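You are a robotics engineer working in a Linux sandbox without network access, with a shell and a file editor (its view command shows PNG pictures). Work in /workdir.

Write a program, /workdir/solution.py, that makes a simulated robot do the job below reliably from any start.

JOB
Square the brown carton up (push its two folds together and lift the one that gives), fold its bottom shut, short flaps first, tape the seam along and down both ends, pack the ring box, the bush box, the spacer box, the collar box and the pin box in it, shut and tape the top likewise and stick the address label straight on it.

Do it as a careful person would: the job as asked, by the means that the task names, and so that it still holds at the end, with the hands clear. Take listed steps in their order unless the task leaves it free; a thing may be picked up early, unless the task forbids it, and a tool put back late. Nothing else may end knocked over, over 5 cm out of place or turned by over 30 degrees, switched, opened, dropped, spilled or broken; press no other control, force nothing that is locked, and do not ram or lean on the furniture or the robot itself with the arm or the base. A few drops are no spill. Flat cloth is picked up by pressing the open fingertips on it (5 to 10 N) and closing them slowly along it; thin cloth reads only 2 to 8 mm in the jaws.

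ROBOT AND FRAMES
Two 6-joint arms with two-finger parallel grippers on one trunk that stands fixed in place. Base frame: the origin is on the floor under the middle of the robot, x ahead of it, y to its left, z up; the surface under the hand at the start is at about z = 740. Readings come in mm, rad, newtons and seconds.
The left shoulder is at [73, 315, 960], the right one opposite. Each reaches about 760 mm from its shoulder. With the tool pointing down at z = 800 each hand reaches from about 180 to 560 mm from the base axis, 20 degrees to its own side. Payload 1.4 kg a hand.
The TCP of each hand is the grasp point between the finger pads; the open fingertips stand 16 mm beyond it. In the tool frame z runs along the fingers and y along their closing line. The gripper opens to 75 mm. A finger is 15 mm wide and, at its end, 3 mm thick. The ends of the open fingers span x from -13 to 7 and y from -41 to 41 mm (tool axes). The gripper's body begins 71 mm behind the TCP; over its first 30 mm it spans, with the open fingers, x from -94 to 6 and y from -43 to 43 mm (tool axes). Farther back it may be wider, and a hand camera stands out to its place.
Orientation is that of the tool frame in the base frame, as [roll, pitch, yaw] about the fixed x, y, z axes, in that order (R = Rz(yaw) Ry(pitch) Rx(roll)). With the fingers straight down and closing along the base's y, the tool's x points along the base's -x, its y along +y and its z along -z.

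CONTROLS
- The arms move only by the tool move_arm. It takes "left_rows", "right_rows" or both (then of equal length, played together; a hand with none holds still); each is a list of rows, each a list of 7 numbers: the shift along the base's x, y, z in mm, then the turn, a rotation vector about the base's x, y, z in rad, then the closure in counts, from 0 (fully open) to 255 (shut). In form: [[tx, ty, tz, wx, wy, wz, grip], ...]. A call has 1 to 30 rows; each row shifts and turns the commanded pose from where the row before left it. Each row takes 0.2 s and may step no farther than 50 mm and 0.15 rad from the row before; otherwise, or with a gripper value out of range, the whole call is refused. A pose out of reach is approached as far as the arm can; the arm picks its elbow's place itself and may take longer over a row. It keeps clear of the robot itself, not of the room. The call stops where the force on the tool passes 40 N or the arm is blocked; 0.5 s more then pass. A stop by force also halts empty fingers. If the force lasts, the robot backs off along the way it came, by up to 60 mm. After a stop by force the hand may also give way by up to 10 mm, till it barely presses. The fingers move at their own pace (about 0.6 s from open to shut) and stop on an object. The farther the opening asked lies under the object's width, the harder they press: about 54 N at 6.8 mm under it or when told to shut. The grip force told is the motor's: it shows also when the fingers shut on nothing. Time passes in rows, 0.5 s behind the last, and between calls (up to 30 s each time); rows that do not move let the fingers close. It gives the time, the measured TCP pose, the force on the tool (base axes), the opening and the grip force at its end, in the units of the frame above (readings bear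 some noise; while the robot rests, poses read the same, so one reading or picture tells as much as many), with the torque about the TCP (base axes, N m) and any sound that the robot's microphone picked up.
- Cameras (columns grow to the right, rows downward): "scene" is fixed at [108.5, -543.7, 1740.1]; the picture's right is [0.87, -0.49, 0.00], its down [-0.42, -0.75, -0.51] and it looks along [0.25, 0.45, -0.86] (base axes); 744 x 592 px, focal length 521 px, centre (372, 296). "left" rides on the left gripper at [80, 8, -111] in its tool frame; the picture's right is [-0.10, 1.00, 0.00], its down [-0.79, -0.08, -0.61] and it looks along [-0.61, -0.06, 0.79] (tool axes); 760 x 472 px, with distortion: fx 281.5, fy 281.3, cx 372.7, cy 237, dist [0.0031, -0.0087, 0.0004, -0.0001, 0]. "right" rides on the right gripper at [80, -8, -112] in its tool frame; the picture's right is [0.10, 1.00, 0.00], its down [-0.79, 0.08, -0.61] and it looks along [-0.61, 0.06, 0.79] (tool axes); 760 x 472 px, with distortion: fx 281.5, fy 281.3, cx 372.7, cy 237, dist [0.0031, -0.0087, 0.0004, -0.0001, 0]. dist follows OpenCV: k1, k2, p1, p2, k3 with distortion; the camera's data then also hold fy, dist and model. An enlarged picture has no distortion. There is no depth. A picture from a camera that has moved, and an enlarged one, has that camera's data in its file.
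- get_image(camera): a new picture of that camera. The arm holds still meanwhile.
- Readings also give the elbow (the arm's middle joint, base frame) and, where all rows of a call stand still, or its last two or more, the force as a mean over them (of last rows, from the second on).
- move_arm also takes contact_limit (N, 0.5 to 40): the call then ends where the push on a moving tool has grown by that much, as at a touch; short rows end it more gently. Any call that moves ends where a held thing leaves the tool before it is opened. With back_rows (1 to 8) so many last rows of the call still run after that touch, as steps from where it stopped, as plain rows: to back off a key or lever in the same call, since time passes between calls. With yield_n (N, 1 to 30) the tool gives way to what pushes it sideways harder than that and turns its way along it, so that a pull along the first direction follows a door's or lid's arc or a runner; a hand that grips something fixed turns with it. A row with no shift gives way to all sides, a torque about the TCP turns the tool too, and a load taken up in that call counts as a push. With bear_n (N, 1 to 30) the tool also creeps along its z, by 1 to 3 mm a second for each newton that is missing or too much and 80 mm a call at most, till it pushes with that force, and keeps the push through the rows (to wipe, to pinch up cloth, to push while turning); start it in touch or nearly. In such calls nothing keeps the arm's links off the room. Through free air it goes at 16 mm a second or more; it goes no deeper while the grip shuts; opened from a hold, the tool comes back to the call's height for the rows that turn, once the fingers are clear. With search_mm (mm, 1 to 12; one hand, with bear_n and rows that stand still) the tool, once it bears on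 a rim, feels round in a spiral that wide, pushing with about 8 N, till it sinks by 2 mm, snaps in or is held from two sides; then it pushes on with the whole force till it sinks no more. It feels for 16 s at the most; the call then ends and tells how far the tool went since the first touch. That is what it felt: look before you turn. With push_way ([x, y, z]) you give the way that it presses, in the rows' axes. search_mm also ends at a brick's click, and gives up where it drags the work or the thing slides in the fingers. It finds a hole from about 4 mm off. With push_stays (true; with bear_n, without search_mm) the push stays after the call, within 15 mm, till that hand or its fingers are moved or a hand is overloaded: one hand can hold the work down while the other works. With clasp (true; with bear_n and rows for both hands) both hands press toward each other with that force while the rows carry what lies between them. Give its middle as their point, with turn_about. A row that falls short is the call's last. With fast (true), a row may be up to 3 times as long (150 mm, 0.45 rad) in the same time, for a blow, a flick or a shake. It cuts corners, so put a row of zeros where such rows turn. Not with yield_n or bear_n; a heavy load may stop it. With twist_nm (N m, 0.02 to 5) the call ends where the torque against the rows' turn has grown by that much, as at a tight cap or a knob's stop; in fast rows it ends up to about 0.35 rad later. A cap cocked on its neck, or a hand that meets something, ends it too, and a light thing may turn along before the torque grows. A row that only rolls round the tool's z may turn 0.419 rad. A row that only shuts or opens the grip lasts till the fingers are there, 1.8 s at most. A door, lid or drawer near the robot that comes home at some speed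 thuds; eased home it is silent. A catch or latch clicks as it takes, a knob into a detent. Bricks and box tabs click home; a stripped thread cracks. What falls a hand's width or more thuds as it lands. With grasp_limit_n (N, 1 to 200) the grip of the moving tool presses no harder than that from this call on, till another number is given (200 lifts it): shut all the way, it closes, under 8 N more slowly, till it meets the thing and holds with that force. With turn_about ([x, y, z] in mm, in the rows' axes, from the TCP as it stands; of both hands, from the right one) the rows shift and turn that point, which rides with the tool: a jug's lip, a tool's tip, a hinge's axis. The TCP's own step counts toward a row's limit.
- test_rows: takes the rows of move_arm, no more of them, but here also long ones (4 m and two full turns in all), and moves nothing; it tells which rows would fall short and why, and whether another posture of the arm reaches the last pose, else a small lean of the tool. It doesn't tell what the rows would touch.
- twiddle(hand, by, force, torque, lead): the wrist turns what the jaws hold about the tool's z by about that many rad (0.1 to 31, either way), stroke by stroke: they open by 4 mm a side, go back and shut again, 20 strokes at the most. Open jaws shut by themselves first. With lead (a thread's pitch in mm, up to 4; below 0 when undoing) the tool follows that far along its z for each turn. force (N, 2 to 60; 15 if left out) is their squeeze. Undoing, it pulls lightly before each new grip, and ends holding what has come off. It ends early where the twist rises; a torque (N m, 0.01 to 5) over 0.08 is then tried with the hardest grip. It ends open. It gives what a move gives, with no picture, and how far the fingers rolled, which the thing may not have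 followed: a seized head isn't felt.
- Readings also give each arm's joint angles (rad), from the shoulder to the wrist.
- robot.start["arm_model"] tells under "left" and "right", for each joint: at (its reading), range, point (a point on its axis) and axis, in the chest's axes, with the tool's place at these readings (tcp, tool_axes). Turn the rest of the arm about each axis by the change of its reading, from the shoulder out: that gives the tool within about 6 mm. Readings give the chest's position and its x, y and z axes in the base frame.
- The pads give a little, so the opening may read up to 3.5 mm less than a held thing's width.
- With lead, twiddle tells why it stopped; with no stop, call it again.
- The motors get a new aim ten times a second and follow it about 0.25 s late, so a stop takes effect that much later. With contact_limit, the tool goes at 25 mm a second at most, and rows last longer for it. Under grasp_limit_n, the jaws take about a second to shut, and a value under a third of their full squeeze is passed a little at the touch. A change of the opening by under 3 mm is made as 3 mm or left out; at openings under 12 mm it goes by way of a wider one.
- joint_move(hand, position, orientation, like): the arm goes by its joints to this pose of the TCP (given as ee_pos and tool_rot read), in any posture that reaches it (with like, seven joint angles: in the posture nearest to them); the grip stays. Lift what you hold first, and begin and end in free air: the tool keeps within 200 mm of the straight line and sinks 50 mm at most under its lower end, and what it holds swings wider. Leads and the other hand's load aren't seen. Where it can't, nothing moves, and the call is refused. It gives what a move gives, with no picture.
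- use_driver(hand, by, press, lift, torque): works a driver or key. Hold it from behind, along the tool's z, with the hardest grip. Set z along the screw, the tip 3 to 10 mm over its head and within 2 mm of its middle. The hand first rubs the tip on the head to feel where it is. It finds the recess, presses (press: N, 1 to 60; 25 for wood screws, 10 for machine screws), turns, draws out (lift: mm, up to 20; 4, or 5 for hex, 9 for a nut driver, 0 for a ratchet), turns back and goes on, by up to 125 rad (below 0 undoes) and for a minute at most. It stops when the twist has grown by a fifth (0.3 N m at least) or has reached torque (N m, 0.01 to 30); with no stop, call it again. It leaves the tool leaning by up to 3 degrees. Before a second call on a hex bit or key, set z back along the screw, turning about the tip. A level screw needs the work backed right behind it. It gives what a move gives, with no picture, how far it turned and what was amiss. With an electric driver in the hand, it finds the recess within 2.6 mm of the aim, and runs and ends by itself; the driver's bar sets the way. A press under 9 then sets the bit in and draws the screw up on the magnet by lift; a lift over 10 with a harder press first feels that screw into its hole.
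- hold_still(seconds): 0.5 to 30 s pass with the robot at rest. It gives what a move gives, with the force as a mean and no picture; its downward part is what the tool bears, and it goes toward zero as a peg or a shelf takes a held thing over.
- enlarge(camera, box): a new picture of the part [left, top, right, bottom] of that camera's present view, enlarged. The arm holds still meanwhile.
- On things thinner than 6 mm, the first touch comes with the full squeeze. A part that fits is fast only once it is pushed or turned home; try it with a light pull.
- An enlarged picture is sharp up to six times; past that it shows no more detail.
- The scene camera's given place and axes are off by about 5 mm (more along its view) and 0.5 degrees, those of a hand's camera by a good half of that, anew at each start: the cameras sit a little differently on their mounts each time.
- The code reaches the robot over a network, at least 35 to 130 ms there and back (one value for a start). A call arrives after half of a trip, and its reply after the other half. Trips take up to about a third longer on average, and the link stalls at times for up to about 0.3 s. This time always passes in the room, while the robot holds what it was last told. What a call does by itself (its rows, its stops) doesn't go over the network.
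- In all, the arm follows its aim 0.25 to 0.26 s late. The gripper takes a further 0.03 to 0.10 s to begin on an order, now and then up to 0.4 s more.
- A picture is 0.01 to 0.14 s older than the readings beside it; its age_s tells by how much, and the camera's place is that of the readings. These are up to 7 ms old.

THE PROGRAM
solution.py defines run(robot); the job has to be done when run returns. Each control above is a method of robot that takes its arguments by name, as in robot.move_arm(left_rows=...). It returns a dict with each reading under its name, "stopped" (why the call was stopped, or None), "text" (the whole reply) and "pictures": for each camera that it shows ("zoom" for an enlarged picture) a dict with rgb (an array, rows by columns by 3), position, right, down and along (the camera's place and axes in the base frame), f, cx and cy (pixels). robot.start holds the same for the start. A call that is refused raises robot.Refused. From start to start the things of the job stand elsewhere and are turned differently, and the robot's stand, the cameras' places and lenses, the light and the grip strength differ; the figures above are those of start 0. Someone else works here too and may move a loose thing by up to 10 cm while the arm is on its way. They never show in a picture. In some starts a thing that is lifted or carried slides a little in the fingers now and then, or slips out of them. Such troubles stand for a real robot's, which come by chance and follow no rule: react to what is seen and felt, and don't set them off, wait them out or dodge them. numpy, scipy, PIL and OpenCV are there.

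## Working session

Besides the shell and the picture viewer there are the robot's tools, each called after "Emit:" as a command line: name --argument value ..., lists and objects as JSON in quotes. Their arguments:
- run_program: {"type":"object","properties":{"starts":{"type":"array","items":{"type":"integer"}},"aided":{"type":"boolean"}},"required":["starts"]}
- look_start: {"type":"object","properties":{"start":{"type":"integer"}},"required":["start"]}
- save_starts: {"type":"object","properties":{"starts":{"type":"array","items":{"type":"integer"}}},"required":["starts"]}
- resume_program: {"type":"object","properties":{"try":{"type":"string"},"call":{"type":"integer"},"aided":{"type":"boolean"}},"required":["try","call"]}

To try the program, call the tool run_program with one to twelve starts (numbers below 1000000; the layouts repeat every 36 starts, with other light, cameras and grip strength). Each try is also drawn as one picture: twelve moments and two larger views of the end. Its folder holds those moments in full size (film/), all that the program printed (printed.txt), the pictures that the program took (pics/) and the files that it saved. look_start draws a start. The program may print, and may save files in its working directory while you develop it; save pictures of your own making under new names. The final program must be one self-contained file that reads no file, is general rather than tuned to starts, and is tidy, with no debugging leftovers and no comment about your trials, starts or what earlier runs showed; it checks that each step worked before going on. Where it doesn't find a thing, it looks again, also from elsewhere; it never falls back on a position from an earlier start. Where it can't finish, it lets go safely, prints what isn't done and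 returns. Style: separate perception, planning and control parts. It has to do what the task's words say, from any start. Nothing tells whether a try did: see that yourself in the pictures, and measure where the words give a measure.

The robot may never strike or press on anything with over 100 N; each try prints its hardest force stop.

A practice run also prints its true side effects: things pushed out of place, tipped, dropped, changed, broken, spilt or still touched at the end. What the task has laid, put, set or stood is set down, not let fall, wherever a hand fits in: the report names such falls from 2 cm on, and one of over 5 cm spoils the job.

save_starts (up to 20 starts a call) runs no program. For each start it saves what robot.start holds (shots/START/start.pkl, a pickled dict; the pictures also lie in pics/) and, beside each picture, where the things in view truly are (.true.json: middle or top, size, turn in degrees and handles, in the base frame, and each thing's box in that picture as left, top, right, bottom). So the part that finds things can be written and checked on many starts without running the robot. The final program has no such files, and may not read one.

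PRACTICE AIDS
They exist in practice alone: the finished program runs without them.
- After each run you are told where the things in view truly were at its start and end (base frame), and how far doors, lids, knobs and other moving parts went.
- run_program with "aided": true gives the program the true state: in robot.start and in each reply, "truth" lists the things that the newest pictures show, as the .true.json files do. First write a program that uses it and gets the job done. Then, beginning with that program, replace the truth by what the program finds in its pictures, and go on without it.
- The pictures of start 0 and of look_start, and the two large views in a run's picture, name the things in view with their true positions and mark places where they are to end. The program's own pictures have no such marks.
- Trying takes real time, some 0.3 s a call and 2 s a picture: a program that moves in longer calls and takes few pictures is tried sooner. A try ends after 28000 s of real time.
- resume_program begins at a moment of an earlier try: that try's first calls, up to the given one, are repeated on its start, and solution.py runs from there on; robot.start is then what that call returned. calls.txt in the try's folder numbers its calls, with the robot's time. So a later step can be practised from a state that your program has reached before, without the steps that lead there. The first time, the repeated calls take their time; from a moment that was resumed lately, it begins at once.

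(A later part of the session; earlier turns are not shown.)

```bash
cd /workdir; cat src/22_fitting.py src/24_things.py src/26_carton.py src/28_world.py
```

```text
# =============================================================================
# Perception: colours, and shapes fitted to edges
# =============================================================================

HUES = {'card': (-51, 22, 0.17, 0.62), 'tape': (-60, 20, 0.55, 3), 'yellow': (-80, 20, 0.6, 3),
        'red': (-4, 22, 0.45, 3), 'blue': (142, 28, 0.35, 3), 'green': (-157, 28, 0.35, 3)}     # hue, give, saturations


def ramp(values, low, high):
    return np.clip((values - low) / (high - low), 0, 1)


def raw_tints(view):
    """Red to green, blue to green and brightness of each pixel, as logarithms."""
    red, green, blue = cv2.split(np.log(cv2.GaussianBlur(view.rgb, (0, 0), 0.8).astype(np.float32) + 6))
    return cv2.merge([red - green, blue - green, green])


def table_samples(view):
    """The tints of pixels that may show bare table."""
    pixels = np.mgrid[4:view.rgb.shape[1]:6, 4:view.rgb.shape[0]:6].reshape(2, -1).T
    places, tints = view.on_level(pixels, TABLE), sample(raw_tints(view), pixels)
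    return tints[view.shows(pixels) & (np.abs(places[:, 0] - 450) < 200) & (np.abs(places[:, 1]) < 560)
                 & (np.hypot(tints[:, 0], tints[:, 1] + 0.08) < 0.25)]


def table_tint(views):
    return np.median(np.vstack([table_samples(view) for view in views]), axis=0)


def balance(view, usual):
    """Measure the view's tints from the table's, which is about the usual one."""
    samples, grey = table_samples(view), usual
    for width in (1.5, 1.0, 0.8, 0.8):
        weights = np.exp(-0.5 * (((samples - grey) / (width * vec(0.07, 0.08, 0.2))) ** 2).sum(axis=1))
        grey = (weights @ samples + 10 * usual) / (weights.sum() + 10)
    view.tints = raw_tints(view) - grey.astype(np.float32)
    view.shades = cv2.GaussianBlur(view.rgb.astype(np.float32), (0, 0), 0.6) / np.float32(math.exp(grey[2]))


def likeness(tints, colour):
    """How much tints are of the named colour, from 0 to 1."""
    saturation, light = np.hypot(tints[..., 0], tints[..., 1]), tints[..., 2]
    if colour == 'white':
        return ramp(saturation, 0.22, 0.12) * ramp(light, 0.08, 0.25)
    if colour == 'dark':
        return ramp(saturation, 0.4, 0.25) * ramp(light, -0.25, -0.45)
    if colour == 'table':
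        return ramp(saturation, 0.13, 0.08) * ramp(np.abs(light + 0.08), 0.38, 0.28)
    hue, give, least, most = HUES[colour]
    off = np.abs(wrap(np.degrees(np.arctan2(tints[..., 1], tints[..., 0])) - hue))
    return ramp(off, 1.4 * give, 0.7 * give) * ramp(saturation, 0.7 * least, 1.2 * least) * ramp(saturation, 1.2 * most, 0.85 * most)


def hidden(eye, points, solids):
    """Which of the points the solids hide from the eye."""
    out = np.zeros(points.shape[:-1], bool)
    short = 1 - 2.5 / np.linalg.norm(points - eye, axis=-1)
    for solid in (solid for solid in solids if not isinstance(solid, Relief)):
        half = solid.half if isinstance(solid, Block) else vec(0.85 * solid.radius, 0.85 * solid.radius, solid.half)
        half, start = half - np.minimum(0.6, half / 2), solid.pose.local(eye)
        way = solid.pose.local(points) - start
        way[np.abs(way) < 1e-9] = 1e-9
        a, b = (-half - start) / way, (half - start) / way
        out |= np.maximum(np.minimum(a, b).max(axis=-1), 0) < np.minimum(np.maximum(a, b).min(axis=-1), short)
    return out


def colour_at(views, points, colour, hiders=(), unseen=0.0):
    """The mean likeness to a colour of each point, over the views that show it."""
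    total, weight = np.full(points.shape[:-1], 0.02 * unseen), np.full(points.shape[:-1], 0.02)
    for view in views:
        pixels, sight = view.project(points), view.pose.p - points
        distance = np.linalg.norm(sight, axis=-1)
        good = view.shows(pixels) * ramp(sight[..., 2] / distance, 0.2, 0.8) * np.minimum(400 / distance, 1.3)
        good *= ~hidden(view.pose.p, points, hiders + view.arms) if hiders else 1
        total += good * likeness(sample(view.tints, pixels), colour)
        weight += good
    return total / weight


def level_grid(low, high, z, step):
    x, y = np.mgrid[low[0]:high[0]:step, low[1]:high[1]:step]
    return np.stack([x, y, np.full(x.shape, float(z))], axis=-1)


def patch(low, high, step=4.0):
    return level_grid(low, np.add(high, 0.1), 0, step).reshape(-1, 3)


def frame_around(half_x, half_y):
    """Points in a band round a rectangle."""
    points = patch((-half_x - 13, -half_y - 13), (half_x + 13, half_y + 13))
    return points[(np.abs(points[:, 0]) > half_x + 4) | (np.abs(points[:, 1]) > half_y + 4)]


def best_matches(views, pattern, low, high, yaws, count=3, step=3.0):
    """The places (x, y, yaw) between low and high where the table best shows a pattern.

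    The pattern lists patches: their height, colour, weight and points."""
    border = step * int(max(np.linalg.norm(points, axis=1).max() for *_, points in pattern) / step + 2)
    grid = {z: level_grid(np.subtract(low, border), np.add(high, border), z, step) for z, *_ in pattern}
    maps = {key: colour_at(views, grid[key[0]], key[1]).astype(np.float32) for key in {part[:2] for part in pattern}}
    reach, scores = int(border / step), []
    for yaw in yaws:
        score = 0
        for z, colour, weight, points in pattern:
            stencil = np.zeros((2 * reach + 1,) * 2, np.float32)
            np.add.at(stencil, tuple(np.rint(points @ rot_z(yaw).T / step + reach).astype(int).T[:2]), weight / len(points))
            score = score + cv2.matchTemplate(maps[z, colour], stencil, cv2.TM_CCORR)
        scores.append(score)
    best, turn = np.max(scores, axis=0), np.argmax(scores, axis=0)
    peaks = np.argwhere(best == ndimage.maximum_filter(best, int(40 / step)))
    peaks = sorted(map(tuple, peaks), key=lambda peak: -best[peak])[:count]
    return [(best[peak], vec(low[0] + step * peak[0], low[1] + step * peak[1], yaws[turn[peak]])) for peak in peaks]


def edge_points(solid, step):
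    """Points on a solid's edges in its own frame, each with its edge's way, its two faces and its least width."""
    if isinstance(solid, Drum):
        out = ring((0, 0, 0), 1.0, int(6.3 * solid.radius / step))
        return np.array([np.r_[solid.radius * way + solid.half * UP, np.cross(UP, way), UP, way, 20] for way in out])
    rows, ways = [], np.eye(3)
    for axis, first, second in product(range(3), (1, -1), (1, -1)):
        a, b, half = ways[(axis + 1) % 3] * first, ways[(axis + 2) % 3] * second, solid.half
        if half[axis] > 5:
            width = 2 * min(half[(axis + 1) % 3], half[(axis + 2) % 3])
            rows += [np.r_[(a + b) * half + t * ways[axis], ways[axis], a, b, width]
                     for t in np.linspace(4 - half[axis], half[axis] - 4, int(2 * half[axis] / step) + 1)]
    return np.array(rows)


def edges_in(view, solids, samples, hiders):
    """Which of the solids' edge points the view shows, with their pixels and the ways across them."""
    points, ways, facing = [], [], []
    for solid, rows in zip(solids, samples):
        sight = solid.pose.local(view.pose.p) - rows[:, :3]
        first, second = (sight * rows[:, 6:9]).sum(axis=1) > 0, (sight * rows[:, 9:12]).sum(axis=1) > 0
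        facing.append((first != second) | (first & (rows[:, 12] > 15)))
        points.append(solid.pose.at(rows[:, :3]))
        ways.append(rows[:, 3:6] @ solid.pose.R.T)
    points, ways = np.vstack(points), np.vstack(ways)
    pixels = view.project(points)
    index = np.flatnonzero(np.concatenate(facing) & view.shows(pixels))
    index = index[~hidden(view.pose.p, points[index], list(solids) + list(hiders) + view.arms)]
    along = view.project(points[index] + ways[index]) - pixels[index]
    across = along[:, ::-1] * (1, -1) / (np.linalg.norm(along, axis=1, keepdims=True) + 1e-9)
    return index, pixels[index], across


def edge_strengths(view, pixels, across, offsets):
    """How sharply the colour changes across an edge at each of the offsets from it."""
    line = pixels[:, None] + across[:, None] * offsets[:, None]
    along = across[:, None, ::-1] * (1, -1)
    change = sum(sample(view.shades, line + t * along + across[:, None]) - sample(view.shades, line + t * along - across[:, None])
                 for t in (-2, 0, 2))
    return np.linalg.norm(change, axis=-1) / 3 * view.shows(line)


def edge_support(views, solids, hiders=(), step=8.0, give=1.0):
    """How clearly the views show the solids' edges, from 0 to 1, and at how many points that was tried."""
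    samples, found = [edge_points(solid, step) for solid in solids], [np.zeros(0)]
    for view in views:
        _, pixels, across = edges_in(view, solids, samples, hiders)
        found.append(ramp(edge_strengths(view, pixels, across, give * vec(-1, 0, 1)).max(axis=1), 0.04, 0.2))
    found = np.concatenate(found)
    return found.sum() / (len(found) + 3), len(found)


def fit_edges(views, build, start, leeway, hiders=(), reaches=(8, 6, 4, 3, 2, 2), step=8.0):
    """The values near start for which the solids build(values) lie on the views' edges. Reaches are in mm."""
    values, leeway = np.array(start, float), np.asarray(leeway, float)
    samples = [edge_points(solid, step) for solid in build(values)]

    def points_for(trial):
        return np.vstack([solid.pose.at(rows[:, :3]) for solid, rows in zip(build(trial), samples)])

    for reach in reaches:
        solids, points = build(values), points_for(values)
        moved = np.array([points_for(values + nudge) for nudge in 0.1 * np.eye(len(values))])
        rates, misses, weights, widths = [], [], [], []
        for view in views:
            index, pixels, across = edges_in(view, solids, samples, hiders)
            if len(index) < 4:
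                continue
            width = max(2.0, reach * view.f / np.median(view.pose.local(points[index])[:, 2]))
            offsets = np.linspace(-width, width, 2 * int(width * 2) + 1)
            strength = edge_strengths(view, pixels, across, offsets)
            inner = strength[:, 1:-1]
            peaks = (inner >= strength[:, :-2]) & (inner > strength[:, 2:])
            merit = peaks * ramp(inner, 0.04, 0.3) * np.exp(-(offsets[1:-1] / width) ** 2)
            rows, best = np.arange(len(index)), merit.argmax(axis=1)
            a, b, c = (strength[rows, best + k] for k in range(3))
            misses.append(offsets[best + 1] + (offsets[1] - offsets[0]) * np.clip((c - a) / (2 * (2 * b - a - c) + 1e-9), -1, 1))
            rates.append(10 * ((view.project(moved[:, index]) - pixels) * across).sum(axis=-1).T)
            weights.append(merit[rows, best])
            widths.append(np.full(len(index), width))
        if not rates:
            break
        rates, misses, weights, widths = (np.concatenate(part) for part in (rates, misses, weights, widths))
        change = np.zeros(len(values))
        for _ in range(4):
            trust = 0.1 * weights / (1 + (3 * (misses - rates @ change) / widths) ** 2)
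            change = np.linalg.solve(rates.T @ (rates * trust[:, None]) + np.diag(leeway ** -2),
                                     rates.T @ (trust * misses) + (start - values) / leeway ** 2)
        values += change
    return values


# =============================================================================
# Perception: the things on the table
# =============================================================================

BOXES = {'ring box': ('blue', (72, 54, 40)), 'bush box': ('yellow', (70, 48, 34)), 'spacer box': ('green', (66, 46, 30)),
         'collar box': ('white', (64, 50, 32)), 'pin box': ('red', (70, 40, 28))}
BENCH = (vec(190, -660), vec(760, 660))        # where things are looked for


def found(views, pattern, build, yaws, region, hiders=(), least=0.6):
    """The place (x, y, yaw) of a thing that shows as a pattern of colours and has the edges of build(place)."""
    best = (0, None)
    for score, start in best_matches(views, pattern, *region, yaws):
        if score > max(least, best[0] - 1):
            place = fit_edges(views, build, start, (10, 10, 10), hiders)
            support, count = edge_support(views, build(place), hiders)
            best = max(best, ((score + support) * (support > 0.4 and count > 12), place), key=lambda option: option[0])
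    return best[1]


def find_flat(views, region=BENCH):
    """The frame of the flat carton."""
    middle = vec(0, -85, 0)
    pattern = [(TABLE + 10, 'card', 1.0, patch((-132, -200), (132, 200), 8)), (TABLE + 10, 'card', -1.0, frame_around(137, 205))]

    def frame(place):
        return flat_pose(*place) @ Pose(-middle, np.eye(3))

    place = found(views, pattern, lambda place: flat_solids(frame(place)), np.arange(-60, 61, 2.0), region)
    return None if place is None else frame(place)


def box_on_table(place, size):
    return Block(flat_pose(*place, TABLE + size[2] / 2), vec(*size) / 2)


def box_ends(half):
    """Points on the coloured ends of a box's top."""
    x, y, z = half
    end = patch((0.58 * x, 3 - y), (x - 3, y - 3), 3)
    return np.vstack([end, -end]) + z * UP


def find_box(views, name, region=BENCH, hiders=()):
    """The box as a block whose x is its longer level side."""
    colour, size = BOXES[name]
    x, y, top = size[0] / 2, size[1] / 2, TABLE + size[2]
    pattern = [(top, colour, 0.8, box_ends((x, y, 0))), (top, colour, -0.5, frame_around(x, y)),
               (top, 'white', 0.35, patch((-0.4 * x, 6 - y), (0.4 * x, y - 6), 3))]
    place = found(views, pattern, lambda place: [box_on_table(place, size)], np.arange(0, 180, 7.5), region, hiders, 0.5)
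    return None if place is None else box_on_table(place, size)


def find_gun(views, region=BENCH, yaws=np.arange(-180, 180, 4.0)):
    """The frame of the tape gun as it lies on its side."""
    top, hub = TABLE + GUN_HEIGHT + 26, vec(*GUN_ROLL[:2], 0)
    pattern = [(top, 'red', 0.4, ring(hub, 24, 24)), (top, 'tape', 0.3, ring(hub, 45, 36)),
               (top - 10, 'red', 0.4, patch((-54, -4), (54, 4)))]

    def build(place):
        gun = flat_pose(*place, TABLE + GUN_HEIGHT)
        return gun_solids(gun)[:2] + [drum(gun, GUN_ROLL, 36, 27)]

    place = found(views, pattern, build, yaws, region)
    return None if place is None else flat_pose(*place, TABLE + GUN_HEIGHT)


def find_label(views, region=BENCH):
    """The frame of the label on its feeder, x away from its free end."""
    sides = patch((-25, 44), (75, 54))
    pattern = [(LABEL_HEIGHT, 'white', 0.8, patch((-52, -34), (52, 34))),
               (LABEL_HEIGHT, 'dark', 0.5, np.vstack([sides, sides * (1, -1, 1), patch((63, -50), (80, 50))]))]
    place = found(views, pattern, lambda place: [Block(flat_pose(*place, LABEL_HEIGHT), LABEL_HALF)],
                  np.arange(-90, 90, 4.0), region)
    return None if place is None else flat_pose(*place, LABEL_HEIGHT)


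def table_edge(views, hiders, middle, way, length, reach):
    """The line (a point, and its yaw) near middle and about along way where the table's colour ends most clearly."""
    across = np.cross(UP, way)
    steps, offsets = np.arange(-length / 2, length / 2, 8.0), np.arange(-reach - 50, reach + 51, 2.0)
    points = middle + steps[:, None, None] * way + offsets[:, None] * across
    total, count = 0, 1.0
    for view in views:
        pixels = view.project(points)
        shown = view.shows(pixels) & ~hidden(view.pose.p, points, view.arms + hiders)
        tints, both = sample(view.tints, pixels) * (2, 2, 1), (shown[:, 4:] & shown[:, :-4])[..., None]
        total, count = total + both * np.clip(tints[:, 4:] - tints[:, :-4], -0.15, 0.15), count + both
    change, rows = total / count, np.arange(len(steps))[:, None]
    columns = np.flatnonzero(np.abs(offsets[2:-2]) <= reach)
    options = []
    for turn in np.arange(-4, 4.1, 0.2):
        line = change[rows, columns + np.rint(steps * sin(turn) / 2).astype(int)[:, None]]
        parts = sum(np.linalg.norm(part.sum(axis=0), axis=-1) ** 0.5 for part in np.array_split(line, 6))
        options.append((parts.max(), offsets[2:-2][columns[parts.argmax()]], turn))
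    _, offset, turn = max(options)
    return middle + offset * across, turn


def find_table(views, known):
    """The table's top as a thin block."""
    hiders = [solid._replace(half=solid.half + 8) for solid in known + STAND if isinstance(solid, Block)]
    front, yaw = table_edge(views, hiders, vec(240, 0, TABLE), vec(0, 1, 0), 1040, 140)
    frame = Pose(front, rot_z(yaw))
    left, right = (frame.local(table_edge(views, hiders, frame.at(190, y, 0), frame.R[:, 0], 340, 120)[0])[1]
                   for y in (600, -600))
    return block(frame, (0, right, -30), (900, left, 0))


def on_table(table, points):
    """How far within the table's edges the points lie."""
    return (table.half - np.abs(table.pose.local(points)))[..., :2].min(axis=-1)


def find_relief(views, sights, table, known):
    """Whatever else stands on the table: as high as no bare table and no feature is seen through it."""
    corner, cell = vec(100, -760, TABLE), 8.0
    grid = level_grid(corner, (940, 760), TABLE, cell)
    suspect = (colour_at(views, grid, 'table') < 0.25) & (on_table(table, grid) > 12)
    for solid in known:
        suspect &= solid.distance(grid + (0, 0, solid.pose.p[2] - TABLE)) > 24
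    standing = ndimage.binary_opening(suspect, np.ones((3, 3)))
    heights, (parts, count) = np.zeros(standing.shape), ndimage.label(standing)
    areas = np.bincount(parts[standing], minlength=count + 1)
    standing &= areas[parts] > 25
    bare = [cv2.erode(np.uint8(likeness(view.tints, 'table') * (view.tints[..., 2] < 0.12) > 0.7) & view.usable, np.ones((7, 7)))
            for view in views]
    for level in (12, 24, 40, 56, 72, 88, 104, 128, 160, 200, 250, 320):
        heights[standing] = level
        points = grid[standing] + level * UP
        standing[standing] = sum(sample(mask, view.project(points), cv2.INTER_NEAREST) * ~hidden(view.pose.p, points, view.arms)
                                 for view, mask in zip(views, bare)) < 2
        standing &= ((np.bincount(parts[standing], minlength=count + 1) > 0.6 * areas) | (areas > 400))[parts]
    eyes, points = sights
    line = (points + np.linspace(0.01, 0.6, 70)[:, None, None] * (eyes - points) - corner).reshape(-1, 3)
    index = np.rint(line[:, :2] / cell).astype(int)
    inside = ((index >= 0) & (index < heights.shape)).all(axis=1)
    ceiling = np.full(heights.shape, np.inf)
    np.minimum.at(ceiling, tuple(index[inside].T), line[inside, 2])
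    heights = np.minimum(heights, np.maximum(ndimage.grey_closing(ndimage.minimum_filter(ceiling, 3), 6) + cell, 12))
    return Relief(corner, cell, ndimage.grey_dilation(ndimage.grey_opening(heights, 3), footprint=ndimage.generate_binary_structure(2, 1)))


# =============================================================================
# Perception: the opened carton
# =============================================================================

SHRINK = 4


def outline(view, solids):
    """Where the solids are in a view made smaller by SHRINK."""
    mask = np.zeros((view.rgb.shape[0] // SHRINK, view.rgb.shape[1] // SHRINK), np.uint8)
    for solid in solids:
        local = view.pose.local(solid.corners)
        if local[:, 2].max() > 20:
            pixels = (view.centre + 0.5 + view.f * local[:, :2] / np.maximum(local[:, 2:], 20)) / SHRINK - 0.5
            cv2.fillConvexPoly(mask, cv2.convexHull(np.int32(8 * pixels)), 1, shift=3)
    return mask


def card_map(view):
    """Above 0 where the view shows card or tape, below 0 where it shows something else."""
    card = (np.maximum(likeness(view.tints, 'card'), likeness(view.tints, 'tape')) - 0.5) * view.usable
    blocked = cv2.dilate(outline(view, view.arms), np.ones((3, 3)))
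    return cv2.resize(card, blocked.shape[::-1], interpolation=cv2.INTER_AREA) * (1 - blocked)


def climb(worth, start, steps):
    """The values near start at which worth is highest."""
    values, best = start, worth(start)
    for scale in (1, 1, 0.5, 0.5, 0.25):
        for step in np.diag(scale * steps)[steps > 0]:
            for way in (step, -step):
                before = best
                while (trial := worth(values + way)) > best:
                    values, best = values + way, trial
                if best > before:
                    break
    return values


def find_carton(views, guesses, loose, hiders=()):
    """The carton that the views show, near one of the guesses, and how well it fits, from 0 to 1.

    Loose tells by how many degrees the shear and the upper flaps may be off; the others are about as guessed."""
    maps = [card_map(view) for view in views]

    def overlap(carton):
        solids = carton.solids()
        return sum(float((card * outline(view, solids)).sum()) for view, card in zip(views, maps))

    guess = max(guesses, key=overlap)
    start = np.r_[guess.place, guess.shear, [guess.upper[name] for name in FLAP_TURN], 0, 0, 0]
    leeway = np.r_[25, 25, 8, [loose.get(name, 1.5) for name in ('shear', *FLAP_TURN)], 1.5, 0.5, 0.5]

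    def build(values):
        carton = guess._replace(shear=values[3]).moved(values[:3]).bent(**dict(zip(FLAP_TURN, values[4:8])))
        return carton.at(Pose(carton.pose.p + values[8] * UP, rot_x(values[9]) @ rot_y(values[10]) @ carton.pose.R))

    steps = np.r_[10, 10, 4, np.where(leeway[3:8] > 2, leeway[3:8] / 2, 0), 0, 0, 0]
    rough = climb(lambda values: overlap(build(values)) - 3 * (((values - start) / leeway) ** 2).sum(), start, steps)
    carton = build(fit_edges(views, lambda values: build(values).solids(), rough, leeway, hiders, (6, 4, 3, 2, 2), 12.0))
    inside = np.concatenate([card[outline(view, carton.solids()) > 0] for view, card in zip(views, maps)])
    brown = (inside > 0).sum() / (np.count_nonzero(inside) + 50)
    return carton, min(edge_support(views, carton.solids(), hiders, 12.0)[0] / 0.6, brown)


def tape_points(carton):
    """Points where the tape belongs: along the seam, down the left end and down the right end."""
    seam, face = carton.seam, LENGTH / 2 + 2.7
    ends = [seam.at(np.array([(side * face, w, -z) for w in (-8, 0, 8) for z in range(12, 37, 4)])) for side in (1, -1)]
    return [seam.at(patch((-112, -8), (112, 8), 8))] + ends


class World:
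    """What is known of the things on the table. A thing in a hand or in the carton is not listed."""

    def __init__(self):
        self.clutter = [block(ORIGIN, (170, -900, 700), (1000, 900, 880)), block(ORIGIN, (630, -700, 700), (1000, 700, 1030))]
        self.table = self.label = self.gun = self.flat = self.carton = None
        self.boxes = {}

    def things(self):
        things = {name: [box] for name, box in self.boxes.items()}
        for name, thing, shape in (('feeder', self.label, feeder_solids), ('gun', self.gun, gun_solids),
                                   ('carton', self.flat, flat_solids), ('carton', self.carton, Carton.solids)):
            if thing:
                things[name] = shape(thing)
        return things

    def remove(self, name):
        if name == 'gun':
            self.gun = None
        else:
            del self.boxes[name]

    def solids(self, *left_out):
        return STAND + self.clutter + [solid for name, solids in self.things().items() if name not in left_out for solid in solids]

    def fixtures(self):
        """What is never to be moved."""
        return self.solids('gun', 'carton', *BOXES)
```

```bash
cd /workdir; cat src/30_plan.py src/32_carton_plan.py
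```

```text
# =============================================================================
# Planning: free space and ways through it
# =============================================================================

Body = namedtuple('Body', 'hand q gap carried')        # carried: solids in the tool frame


def body_points(body):
    return np.vstack([hand_points(body.gap)] + [solid.points(20.0) for solid in body.carried])


def body_solids(body):
    tool = tool_pose(body.hand, body.q)
    return arm_solids(body.hand, body.q, body.gap) + [solid._replace(pose=tool @ solid.pose) for solid in body.carried]


def room_at(hand, q, on_tool, solids):
    """How far the arm is from the solids and the table."""
    points = arm_points(hand, q, on_tool)
    return min(clearance(points, solids), points[:, 2].min() - TABLE)


def margin(hand, poses):
    return min(solve_arm(hand, pose)[1] for pose in poses)


def joint_span(q0, q1):
    """Roughly how far any part of the arm moves between two postures (mm)."""
    return float(np.abs(q1 - q0) @ vec(8, 7, 6, 4, 3.5, 2.5))


def joint_line(q0, q1, step=30.0):
    count = int(joint_span(q0, q1) / step) + 1
    return [q0 + (q1 - q0) * (i + 1) / count for i in range(count)]


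def plan_way(body, goal, solids, wanted=28.0):
    """Postures from the body's to the goal posture that keep clear of the solids, or None."""
    hand, start, on_tool = body.hand, body.q, body_points(body)
    ends = [(q, room_at(hand, q, on_tool, solids) - 2) for q in (start, goal)]

    def free(q):
        needed = min([wanted] + [room + 0.08 * joint_span(q, end) for end, room in ends])
        return room_at(hand, q, on_tool, solids) >= needed

    def passable(q0, q1):
        line = joint_line(q0, q1)
        return all(free(q) for q in line[2::5] + [q for i, q in enumerate(line) if i % 5 != 2])

    if passable(start, goal):
        return [goal]
    dice = np.random.default_rng(0)
    trees = [[(start, [start])], [(goal, [goal])]]
    for attempt in range(900):
        grown, other = trees[attempt % 2], trees[1 - attempt % 2]
        spread = 0.4 + attempt / 150
        q = start + (goal - start) * dice.uniform(-0.1, 1.1) if attempt % 4 < 2 else grown[dice.integers(len(grown))][0]
        q = q + spread * (dice.normal(size=6) * vec(12, 14, 16, 18, 10, 10) - vec(0, 10, 0, 0, 0, 0))
        q = np.clip(q, np.maximum(LIMITS[:, 0] + 8, vec(-80, -25, 35, -90, 0, -120)), LIMITS[:, 1] - 8)
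        near, trail = min(grown, key=lambda node: joint_span(node[0], q))
        if not free(q) or not passable(near, q):
            continue
        grown.append((q, trail + [q]))
        for end, rest in sorted(other, key=lambda node: joint_span(node[0], q))[:2]:
            if passable(q, end):
                way = trail + [q] + rest[::-1]
                return shortened(way[::-1] if attempt % 2 else way, passable)[1:]
    return None


def shortened(way, passable):
    """The way with its corners cut wherever that is passable."""
    for _ in range(2):
        way = [q for a, b in zip(way, way[1:]) for q in (a, (a + b) / 2)] + way[-1:]
        out, i = way[:1], 0
        while i < len(way) - 1:
            i = next(j for j in range(len(way) - 1, i, -1) if j == i + 1 or passable(way[i], way[j]))
            out.append(way[i])
        way = out[::-1]
    return way


class Sweep(namedtuple('Sweep', 'spare points')):
    """The space that a step takes, and the least margin to the arms' limits in it."""

    def __or__(self, other):
        return Sweep(min(self.spare, other.spare), np.vstack([self.points, other.points]))

    def room(self, solids):
        return min(2.5 * self.spare, clearance(self.points, solids))


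def sweep(solids=(), on_tool=None, **poses):
    """The sweep of the solids and of the hands at their poses."""
    on_tool = hand_points(20) if on_tool is None else on_tool
    postures = [(hand, *solve_arm(hand, pose)) for hand, line in poses.items() for pose in line]
    return Sweep(min([spare for *_, spare in postures], default=90),
                 np.vstack([solid.points(22.0) for solid in solids] + [arm_points(hand, q, on_tool) for hand, q, _ in postures]))


def best_of(options, judge, enough):
    """The option (cost, choice) for which judge(choice), up to enough, is most above the cost; and that judgement."""
    best = (-math.inf, None, -math.inf)
    for cost, choice in sorted(options, key=lambda option: option[0]):
        if enough - cost <= best[0]:
            break
        worth = judge(choice)
        best = max(best, (min(worth, enough) - cost, choice, worth), key=lambda option: option[0])
    return best[1:]


Lens = namedtuple('Lens', 'mount f')


def lookout(body, camera, points, facing, solids, distance, shunned=()):
    """A tool pose, quick to get to, from which the hand's camera sees the points; it keeps from the shunned eyes."""
    middle, options = points.mean(axis=0), []
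    for azimuth, elevation, scale in product(range(0, 360, 20), (30, 42, 54, 66, 80), (0.8, 1.0, 1.25)):
        way = rot_z(azimuth) @ vec(cos(elevation), 0, sin(elevation))
        eye, seen = middle + scale * distance * way, None
        for roll in range(0, 360, 30):
            pose = Pose(eye, axes(-way, UP) @ rot_z(roll) @ rot_x(-22))
            q, spare = solve_arm(body.hand, pose @ camera.mount.inverse())
            if spare > 6:
                if seen is None:
                    sight = (eye - points) / np.linalg.norm(eye - points, axis=1, keepdims=True)
                    seen = ramp((sight * facing).sum(axis=1), 0.1, 0.55) * ~hidden(eye, points, solids)
                local = pose.local(points)
                column, row = (camera.f * local[:, :2] / np.maximum(local[:, 2:], 1)).T
                shown = (np.abs(column) < 350) & (row > -225) & (row < np.clip(np.abs(column) - 150, -55, 80))
                cost = joint_span(body.q, q) / 45 + 8 * scale + sum(max(0, 40 - norm(eye - other) / 5) for other in shunned)
                options.append((cost - 100 * (seen * shown).mean(), q))
    on_tool = body_points(body)
    q, room = best_of(options, lambda q: 5 * room_at(body.hand, q, on_tool, solids), 200)
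    if room < 50:
        raise Trouble('the %s hand finds no place to look from' % body.hand)
    return tool_pose(body.hand, q)


# =============================================================================
# Planning: how the hands work the carton
# =============================================================================

# ----------------------------------------------------------------------------- squaring it up

def drag_pose(hand, flat, height):
    """A fingertip over the flat carton."""
    return flat @ placed((0, 70 if hand == 'left' else -200, height), rot_y(-12) @ DOWN, TIP)


def drag_path(flat, goal, solids):
    """Frames through which the flat carton slides to its goal with most room from the solids."""
    def path_by(detour):
        via = flat.toward(goal, 0.5)
        via = Pose(via.p + (*detour[:2], 0), flat.toward(goal, detour[2]).R)
        return [a.toward(b, share) for a, b in ((flat, via), (via, goal)) for share in (0.25, 0.5, 0.75, 1)]

    def room(detour):
        return clearance(points_of([flat_solids(frame)[0] for frame in path_by(detour)], 20.0), solids)

    detours = product((0, -25, 25), (0, -25, -50), (0.5, 0.1, 0.9))
    return path_by(best_of([(math.hypot(x, y) / 20 + abs(share - 0.5), (x, y, share)) for x, y, share in detours], room, 20)[0])


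def stop_pose(flat, y, z=-1.0):
    """The left fingertips on the table, as a stop for the left fold."""
    return flat @ placed((0, y, z), rot_x(-48) @ DOWN, (0, 3, 16))


def straddle_pose(flat, angle, gap, y=0.0, z=-1.0):
    """The right fingers astride the right fold, when the end walls are raised by angle."""
    lean = np.interp(angle, (8, 25, 80, 135), (25, 40, 38, 22))
    fold = vec(0, -LENGTH / 2 - WIDTH * cos(angle), 2 * CARD + WIDTH * sin(angle))
    return flat @ placed(fold + (0, y + gap * cos(lean), z), rot_x(lean) @ DOWN, (0, gap / 2, 16))


def squaring_sweep(flat):
    return sweep(flat_solids(flat) + raised(flat, 135).solids(),
                 left=[stop_pose(flat, 106), stop_pose(flat, 160), stop_pose(flat, 210, 10)],
                 right=[straddle_pose(flat, angle, 20) for angle in (2, 30, 90, 135)])


# ----------------------------------------------------------------------------- moving it

CLASP_GAP = 64.0
STAND_SPOT, TIP_SPOT, SLIDE_SPOT = (0, 35), (-32, 0), (0, 15)       # where the fingertips press on the end walls


def clasp_pose(hand, spot, pitch, slant):
    """Both fingertips on an end wall at spot (x, z), in the carton's frame.

    The fingers slant toward the way that pitch names; with a slant above 0 their flat side faces the wall."""
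    side = SIDE[hand]
    along = vec(cos(pitch), 0, -sin(pitch))
    fingers = cos(slant) * vec(0, -side, 0) + sin(slant) * along
    return placed((spot[0], side * (LENGTH / 2 + 3), spot[1]), axes(fingers, -along), (5 if slant > 0 else -8, 0, 16))


def off_wall(hand, clasp, distance):
    return clasp.shifted(0, SIDE[hand] * distance, 0)


def clasp_line(hand, clasp, path):
    away = off_wall(hand, clasp, 28)
    return [path[0] @ away, path[-1] @ away] + [frame @ clasp for frame in path]


def best_clasp(hand, carton, path, spot, solids):
    """The clasp that has most room all along the carton's path, and that room."""
    own, on_tool = carton.at(ORIGIN).solids(), hand_points(CLASP_GAP)
    options = []
    for pitch, slant in product(range(-180, 180, 10), (-25, -15, 20, 30, 40, 48)):
        clasp = clasp_pose(hand, spot, pitch, slant)
        line = clasp_line(hand, clasp, path)
        if margin(hand, line[:2]) > -5:
            options.append((abs(slant - 25) / 10 - min(margin(hand, line), 20), clasp))

    def room(clasp):
        postures = [solve_arm(hand, pose) for pose in clasp_line(hand, clasp, path)]
        return min([clearance(clasp.at(PALM), own)] + [min(3 * spare, room_at(hand, q, on_tool, solids)) for q, spare in postures])

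    return best_of(options, lambda clasp: 2 * room(clasp), 40) if options else (None, -math.inf)


def slide_path(carton, place):
    return [carton.pose.toward(carton.moved(place).pose, share) for share in np.linspace(0, 1, 5)]


def tumble_path(carton, place):
    """A quarter turn forward about the carton's length, just clear of the table."""
    path = [carton.moved(carton.place + (place - carton.place) * angle / 90, angle).pose for angle in np.linspace(0, 90, 10)]
    return path[:1] + [frame.shifted(0, 0, 13) for frame in path] + path[-1:]


def carry_sweep(carton, path, spot, solids):
    out = sweep([solid for frame in path[::2] + path[-1:] for solid in carton.at(frame).solids()])
    for hand in SIDE:
        clasp, _ = best_clasp(hand, carton, path, spot, solids)
        if clasp is None:
            return out._replace(spare=-90)
        out |= sweep(on_tool=hand_points(CLASP_GAP), **{hand: clasp_line(hand, clasp, path)})
    return out


# ----------------------------------------------------------------------------- its flaps

def short_pose(hand, rim, angle, out=0.0, aside=0.0):
    """The shut fingertips on the outside of the short flap at the hand's own end."""
    side, lean = SIDE[hand], np.interp(angle, (-75, 0, 110, 172), (68, 55, 42, 2))
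    radius, off = np.interp(angle, (-90, 0, 90, 120, 160), (70, 62, 54, 54, 62)), 4.5 + out
    point = (aside * ramp(angle, 0, 60), side * (LENGTH / 2 - radius * sin(angle) + off * cos(angle)), radius * cos(angle) + off * sin(angle))
    turn = rot_z(side * np.interp(angle, (-75, 0), (18, 0))) @ rot_y(-np.interp(angle, (-75, 0, 100), (0, 18, 0)))
    R = turn @ axes((0, -side * sin(lean), -cos(lean)), (0, side, 0))
    return rim @ placed(point, R, (np.interp(angle, (0, 90, 150), (-6, 3, 6)), 0, 16))


def short_entry(hand, rim, angle):
    """From where the hand comes up to that flap."""
    return short_pose(hand, rim, angle, 12).shifted(rim.R @ vec(0, SIDE[hand] * np.interp(angle, (-60, 0, 60), (32, 16, 25)), 0))


def spread_pose(hand, rim, angle, inside=0.0, radius=None):
    """The shut fingertips on the inside of that flap, which leans outward by angle."""
    side, lean, off = SIDE[hand], np.interp(angle, (0, 130), (22, 38)), 3 + inside
    radius = radius or np.interp(angle, (0, 40), (72, 64))
    point = (0, side * (LENGTH / 2 + radius * sin(angle) - off * cos(angle)), radius * cos(angle) + off * sin(angle))
    return rim @ placed(point, axes((0, -side * sin(lean), -cos(lean)), (0, side, 0)), (3, 0, 16))


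LONG_FLAP = {'left': 'far', 'right': 'near'}


def long_pose(hand, rim, angle, out=0.0):
    """The shut fingertips on the outside of the hand's long flap."""
    side, radius = SIDE[hand], 68.0
    off = 4.5 + out + (np.interp(angle, (0, 40), (11, 0)) if hand == 'left' else 2)
    lean = np.interp(angle, (0, 40), (12, 0)) if hand == 'left' else np.interp(angle, (0, 90), (25, 0))
    point = (side * (WIDTH / 2 - radius * sin(angle) + off * cos(angle)), side * 16, CARD + radius * cos(angle) + off * sin(angle))
    return rim @ placed(point, axes(rot_y(-lean) @ vec(0, -side * sin(50), -cos(50)), (0, side, 0)), (3, 0, 16))


def folding_sweep(carton, first=0.0):
    rim = carton.rim
    return sweep(carton.solids(), **{hand: [short_entry(hand, rim, first), long_pose(hand, rim, 0, 22)]
                                     + [short_pose(hand, rim, angle) for angle in (0, 60, 120, 177)]
                                     + [long_pose(hand, rim, angle) for angle in (40, 95)] for hand in SIDE})


def spreading_sweep(carton):
    rim = carton.rim
    return sweep(carton.bent(left=-130, right=-130).solids(),
                 **{hand: [spread_pose(hand, rim, 0, 35, 115)] + [spread_pose(hand, rim, angle) for angle in (0, 70, 130)]
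                    for hand in SIDE})


# ----------------------------------------------------------------------------- tape and label

TAPE_GRASP = Pose(vec(45, 0, 0), rot_z(180) @ DOWN)       # the right hand in the gun's frame, to tape ...
CARRY_GRASP = Pose(vec(10, 0, 0), DOWN)                   # ... and to lay the gun somewhere else
TAB, WALL = 54.0, LENGTH / 2 + 2.7 + ROLLER_RADIUS        # the roller's way down an end wall, and its u there
START_LEAN, END_LEAN = -15.0, 62.0
ROLLER_WAY = ((-200, -25, -20), (-WALL, -TAB, START_LEAN), (-WALL, 18, START_LEAN), (0, 12, 0), (113, 12, 30),
              (142, 17, 50), (146, -14, END_LEAN), (WALL, -TAB, END_LEAN), (190, -10, 58), (200, 60, 45))


def gun_over(seam, u, z, lean):
    """The gun with its roller at (u, z) in the seam's frame and its handle leaning toward +u."""
    x, y = vec(-sin(lean), 0, -cos(lean)), vec(-cos(lean), 0, sin(lean))
    return seam @ placed((u, 0, z), np.column_stack([x, y, np.cross(x, y)]), ROLLER)


def roof_pose(seam, u, z):
    """The open left hand astride the seam."""
    return seam @ placed((u, 0, z), axes((-sin(48), 0, -cos(48)), (1, 0, 0)), (3, 0, 16))


def best_prop(seam, solids):
    """Where the left fingertips can press on the carton with most room from the solids, and that room."""
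    on_tool = hand_points(10)
    options = [(lean / 4 + abs(w) / 10, placed(seam.at(u, w, 0), rot_z(yaw) @ rot_y(-lean) @ DOWN @ rot_z(roll), TIP))
               for u, w, yaw, lean, roll in product((-30, 0, 30), (-30, 0, 30), (-45, -30, -15), (28, 36, 44), (-80, -50, 0))]

    def room(pose):
        q, spare = solve_arm('left', pose)
        return min(2 * spare, clearance(arm_points('left', q, on_tool), solids)) if spare > 0 else spare

    return best_of(options, room, 50)


def taping_sweep(carton):
    seam, on_tool = carton.seam, body_points(Body('right', None, 20, gun_solids(TAPE_GRASP.inverse())))
    return (sweep(carton.solids(), hand_points(72), left=[roof_pose(seam, 0, z) for z in (0, 90)])
            | sweep(on_tool=on_tool, right=[gun_over(seam, *place) @ TAPE_GRASP for place in ROLLER_WAY]))


def label_frame(carton):
    """Where the label goes: on the near flap, beside the tape."""
    return carton.seam @ Pose(vec(0, 42, 0), rot_z(180))


Pinch = namedtuple('Pinch', 'pitch skew')
PINCH_AT = -44.0
PEEL_WAY = ((-62, 8), (-90, 30), (-108, 70), (-108, 110))


def pinch_pose(label, x, z, pinch):
    """The left fingertips, one above the other, at the label's free end."""
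    return label @ placed((x, 0, z), rot_y(pinch.pitch) @ rot_z(pinch.skew) @ axes((1, 0, 0), (0, 1, 0)), TIP)


def peeling_line(label, pinch):
    around = pinch_pose(label, PINCH_AT, -1, pinch)
    return [pinch_pose(label, PINCH_AT - 38, 2, pinch), around] + [pinch_pose(label, x, z, pinch) for x, z in PEEL_WAY]


def best_pinch(label, solids):
    """How the left hand can best take the label from its feeder."""
    on_tool = hand_points(26)
    options = [(skew / 10 + (pitch - 20) / 3, Pinch(pitch, skew)) for skew, pitch in product((0, 15, 28, 38, 45), (20, 26, 32, 38))]

    def room(pinch):
        postures = [solve_arm('left', pose) for pose in peeling_line(label, pinch)]
        return min(min(2.5 * spare, room_at('left', q, on_tool, solids)) for q, spare in postures)

    return best_of(options, room, 22)[0]


def dab_pose(label, x, z):
    """The right fingertips over the label."""
    return label @ placed((x, 0, z), rot_z(-22) @ axes((-sin(35), 0, -cos(35)), (1, 0, 0)), TIP)


def labelling_sweep(carton):
    label = label_frame(carton)
    return sweep(left=[pinch_pose(label, x, z, Pinch(28, 20)) for x, z in ((PINCH_AT, 70), (PINCH_AT, 8), (-100, 25))],
                 right=[dab_pose(label, x, z) for x, z in ((70, 50), (42, 0), (-38, 0))])
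```

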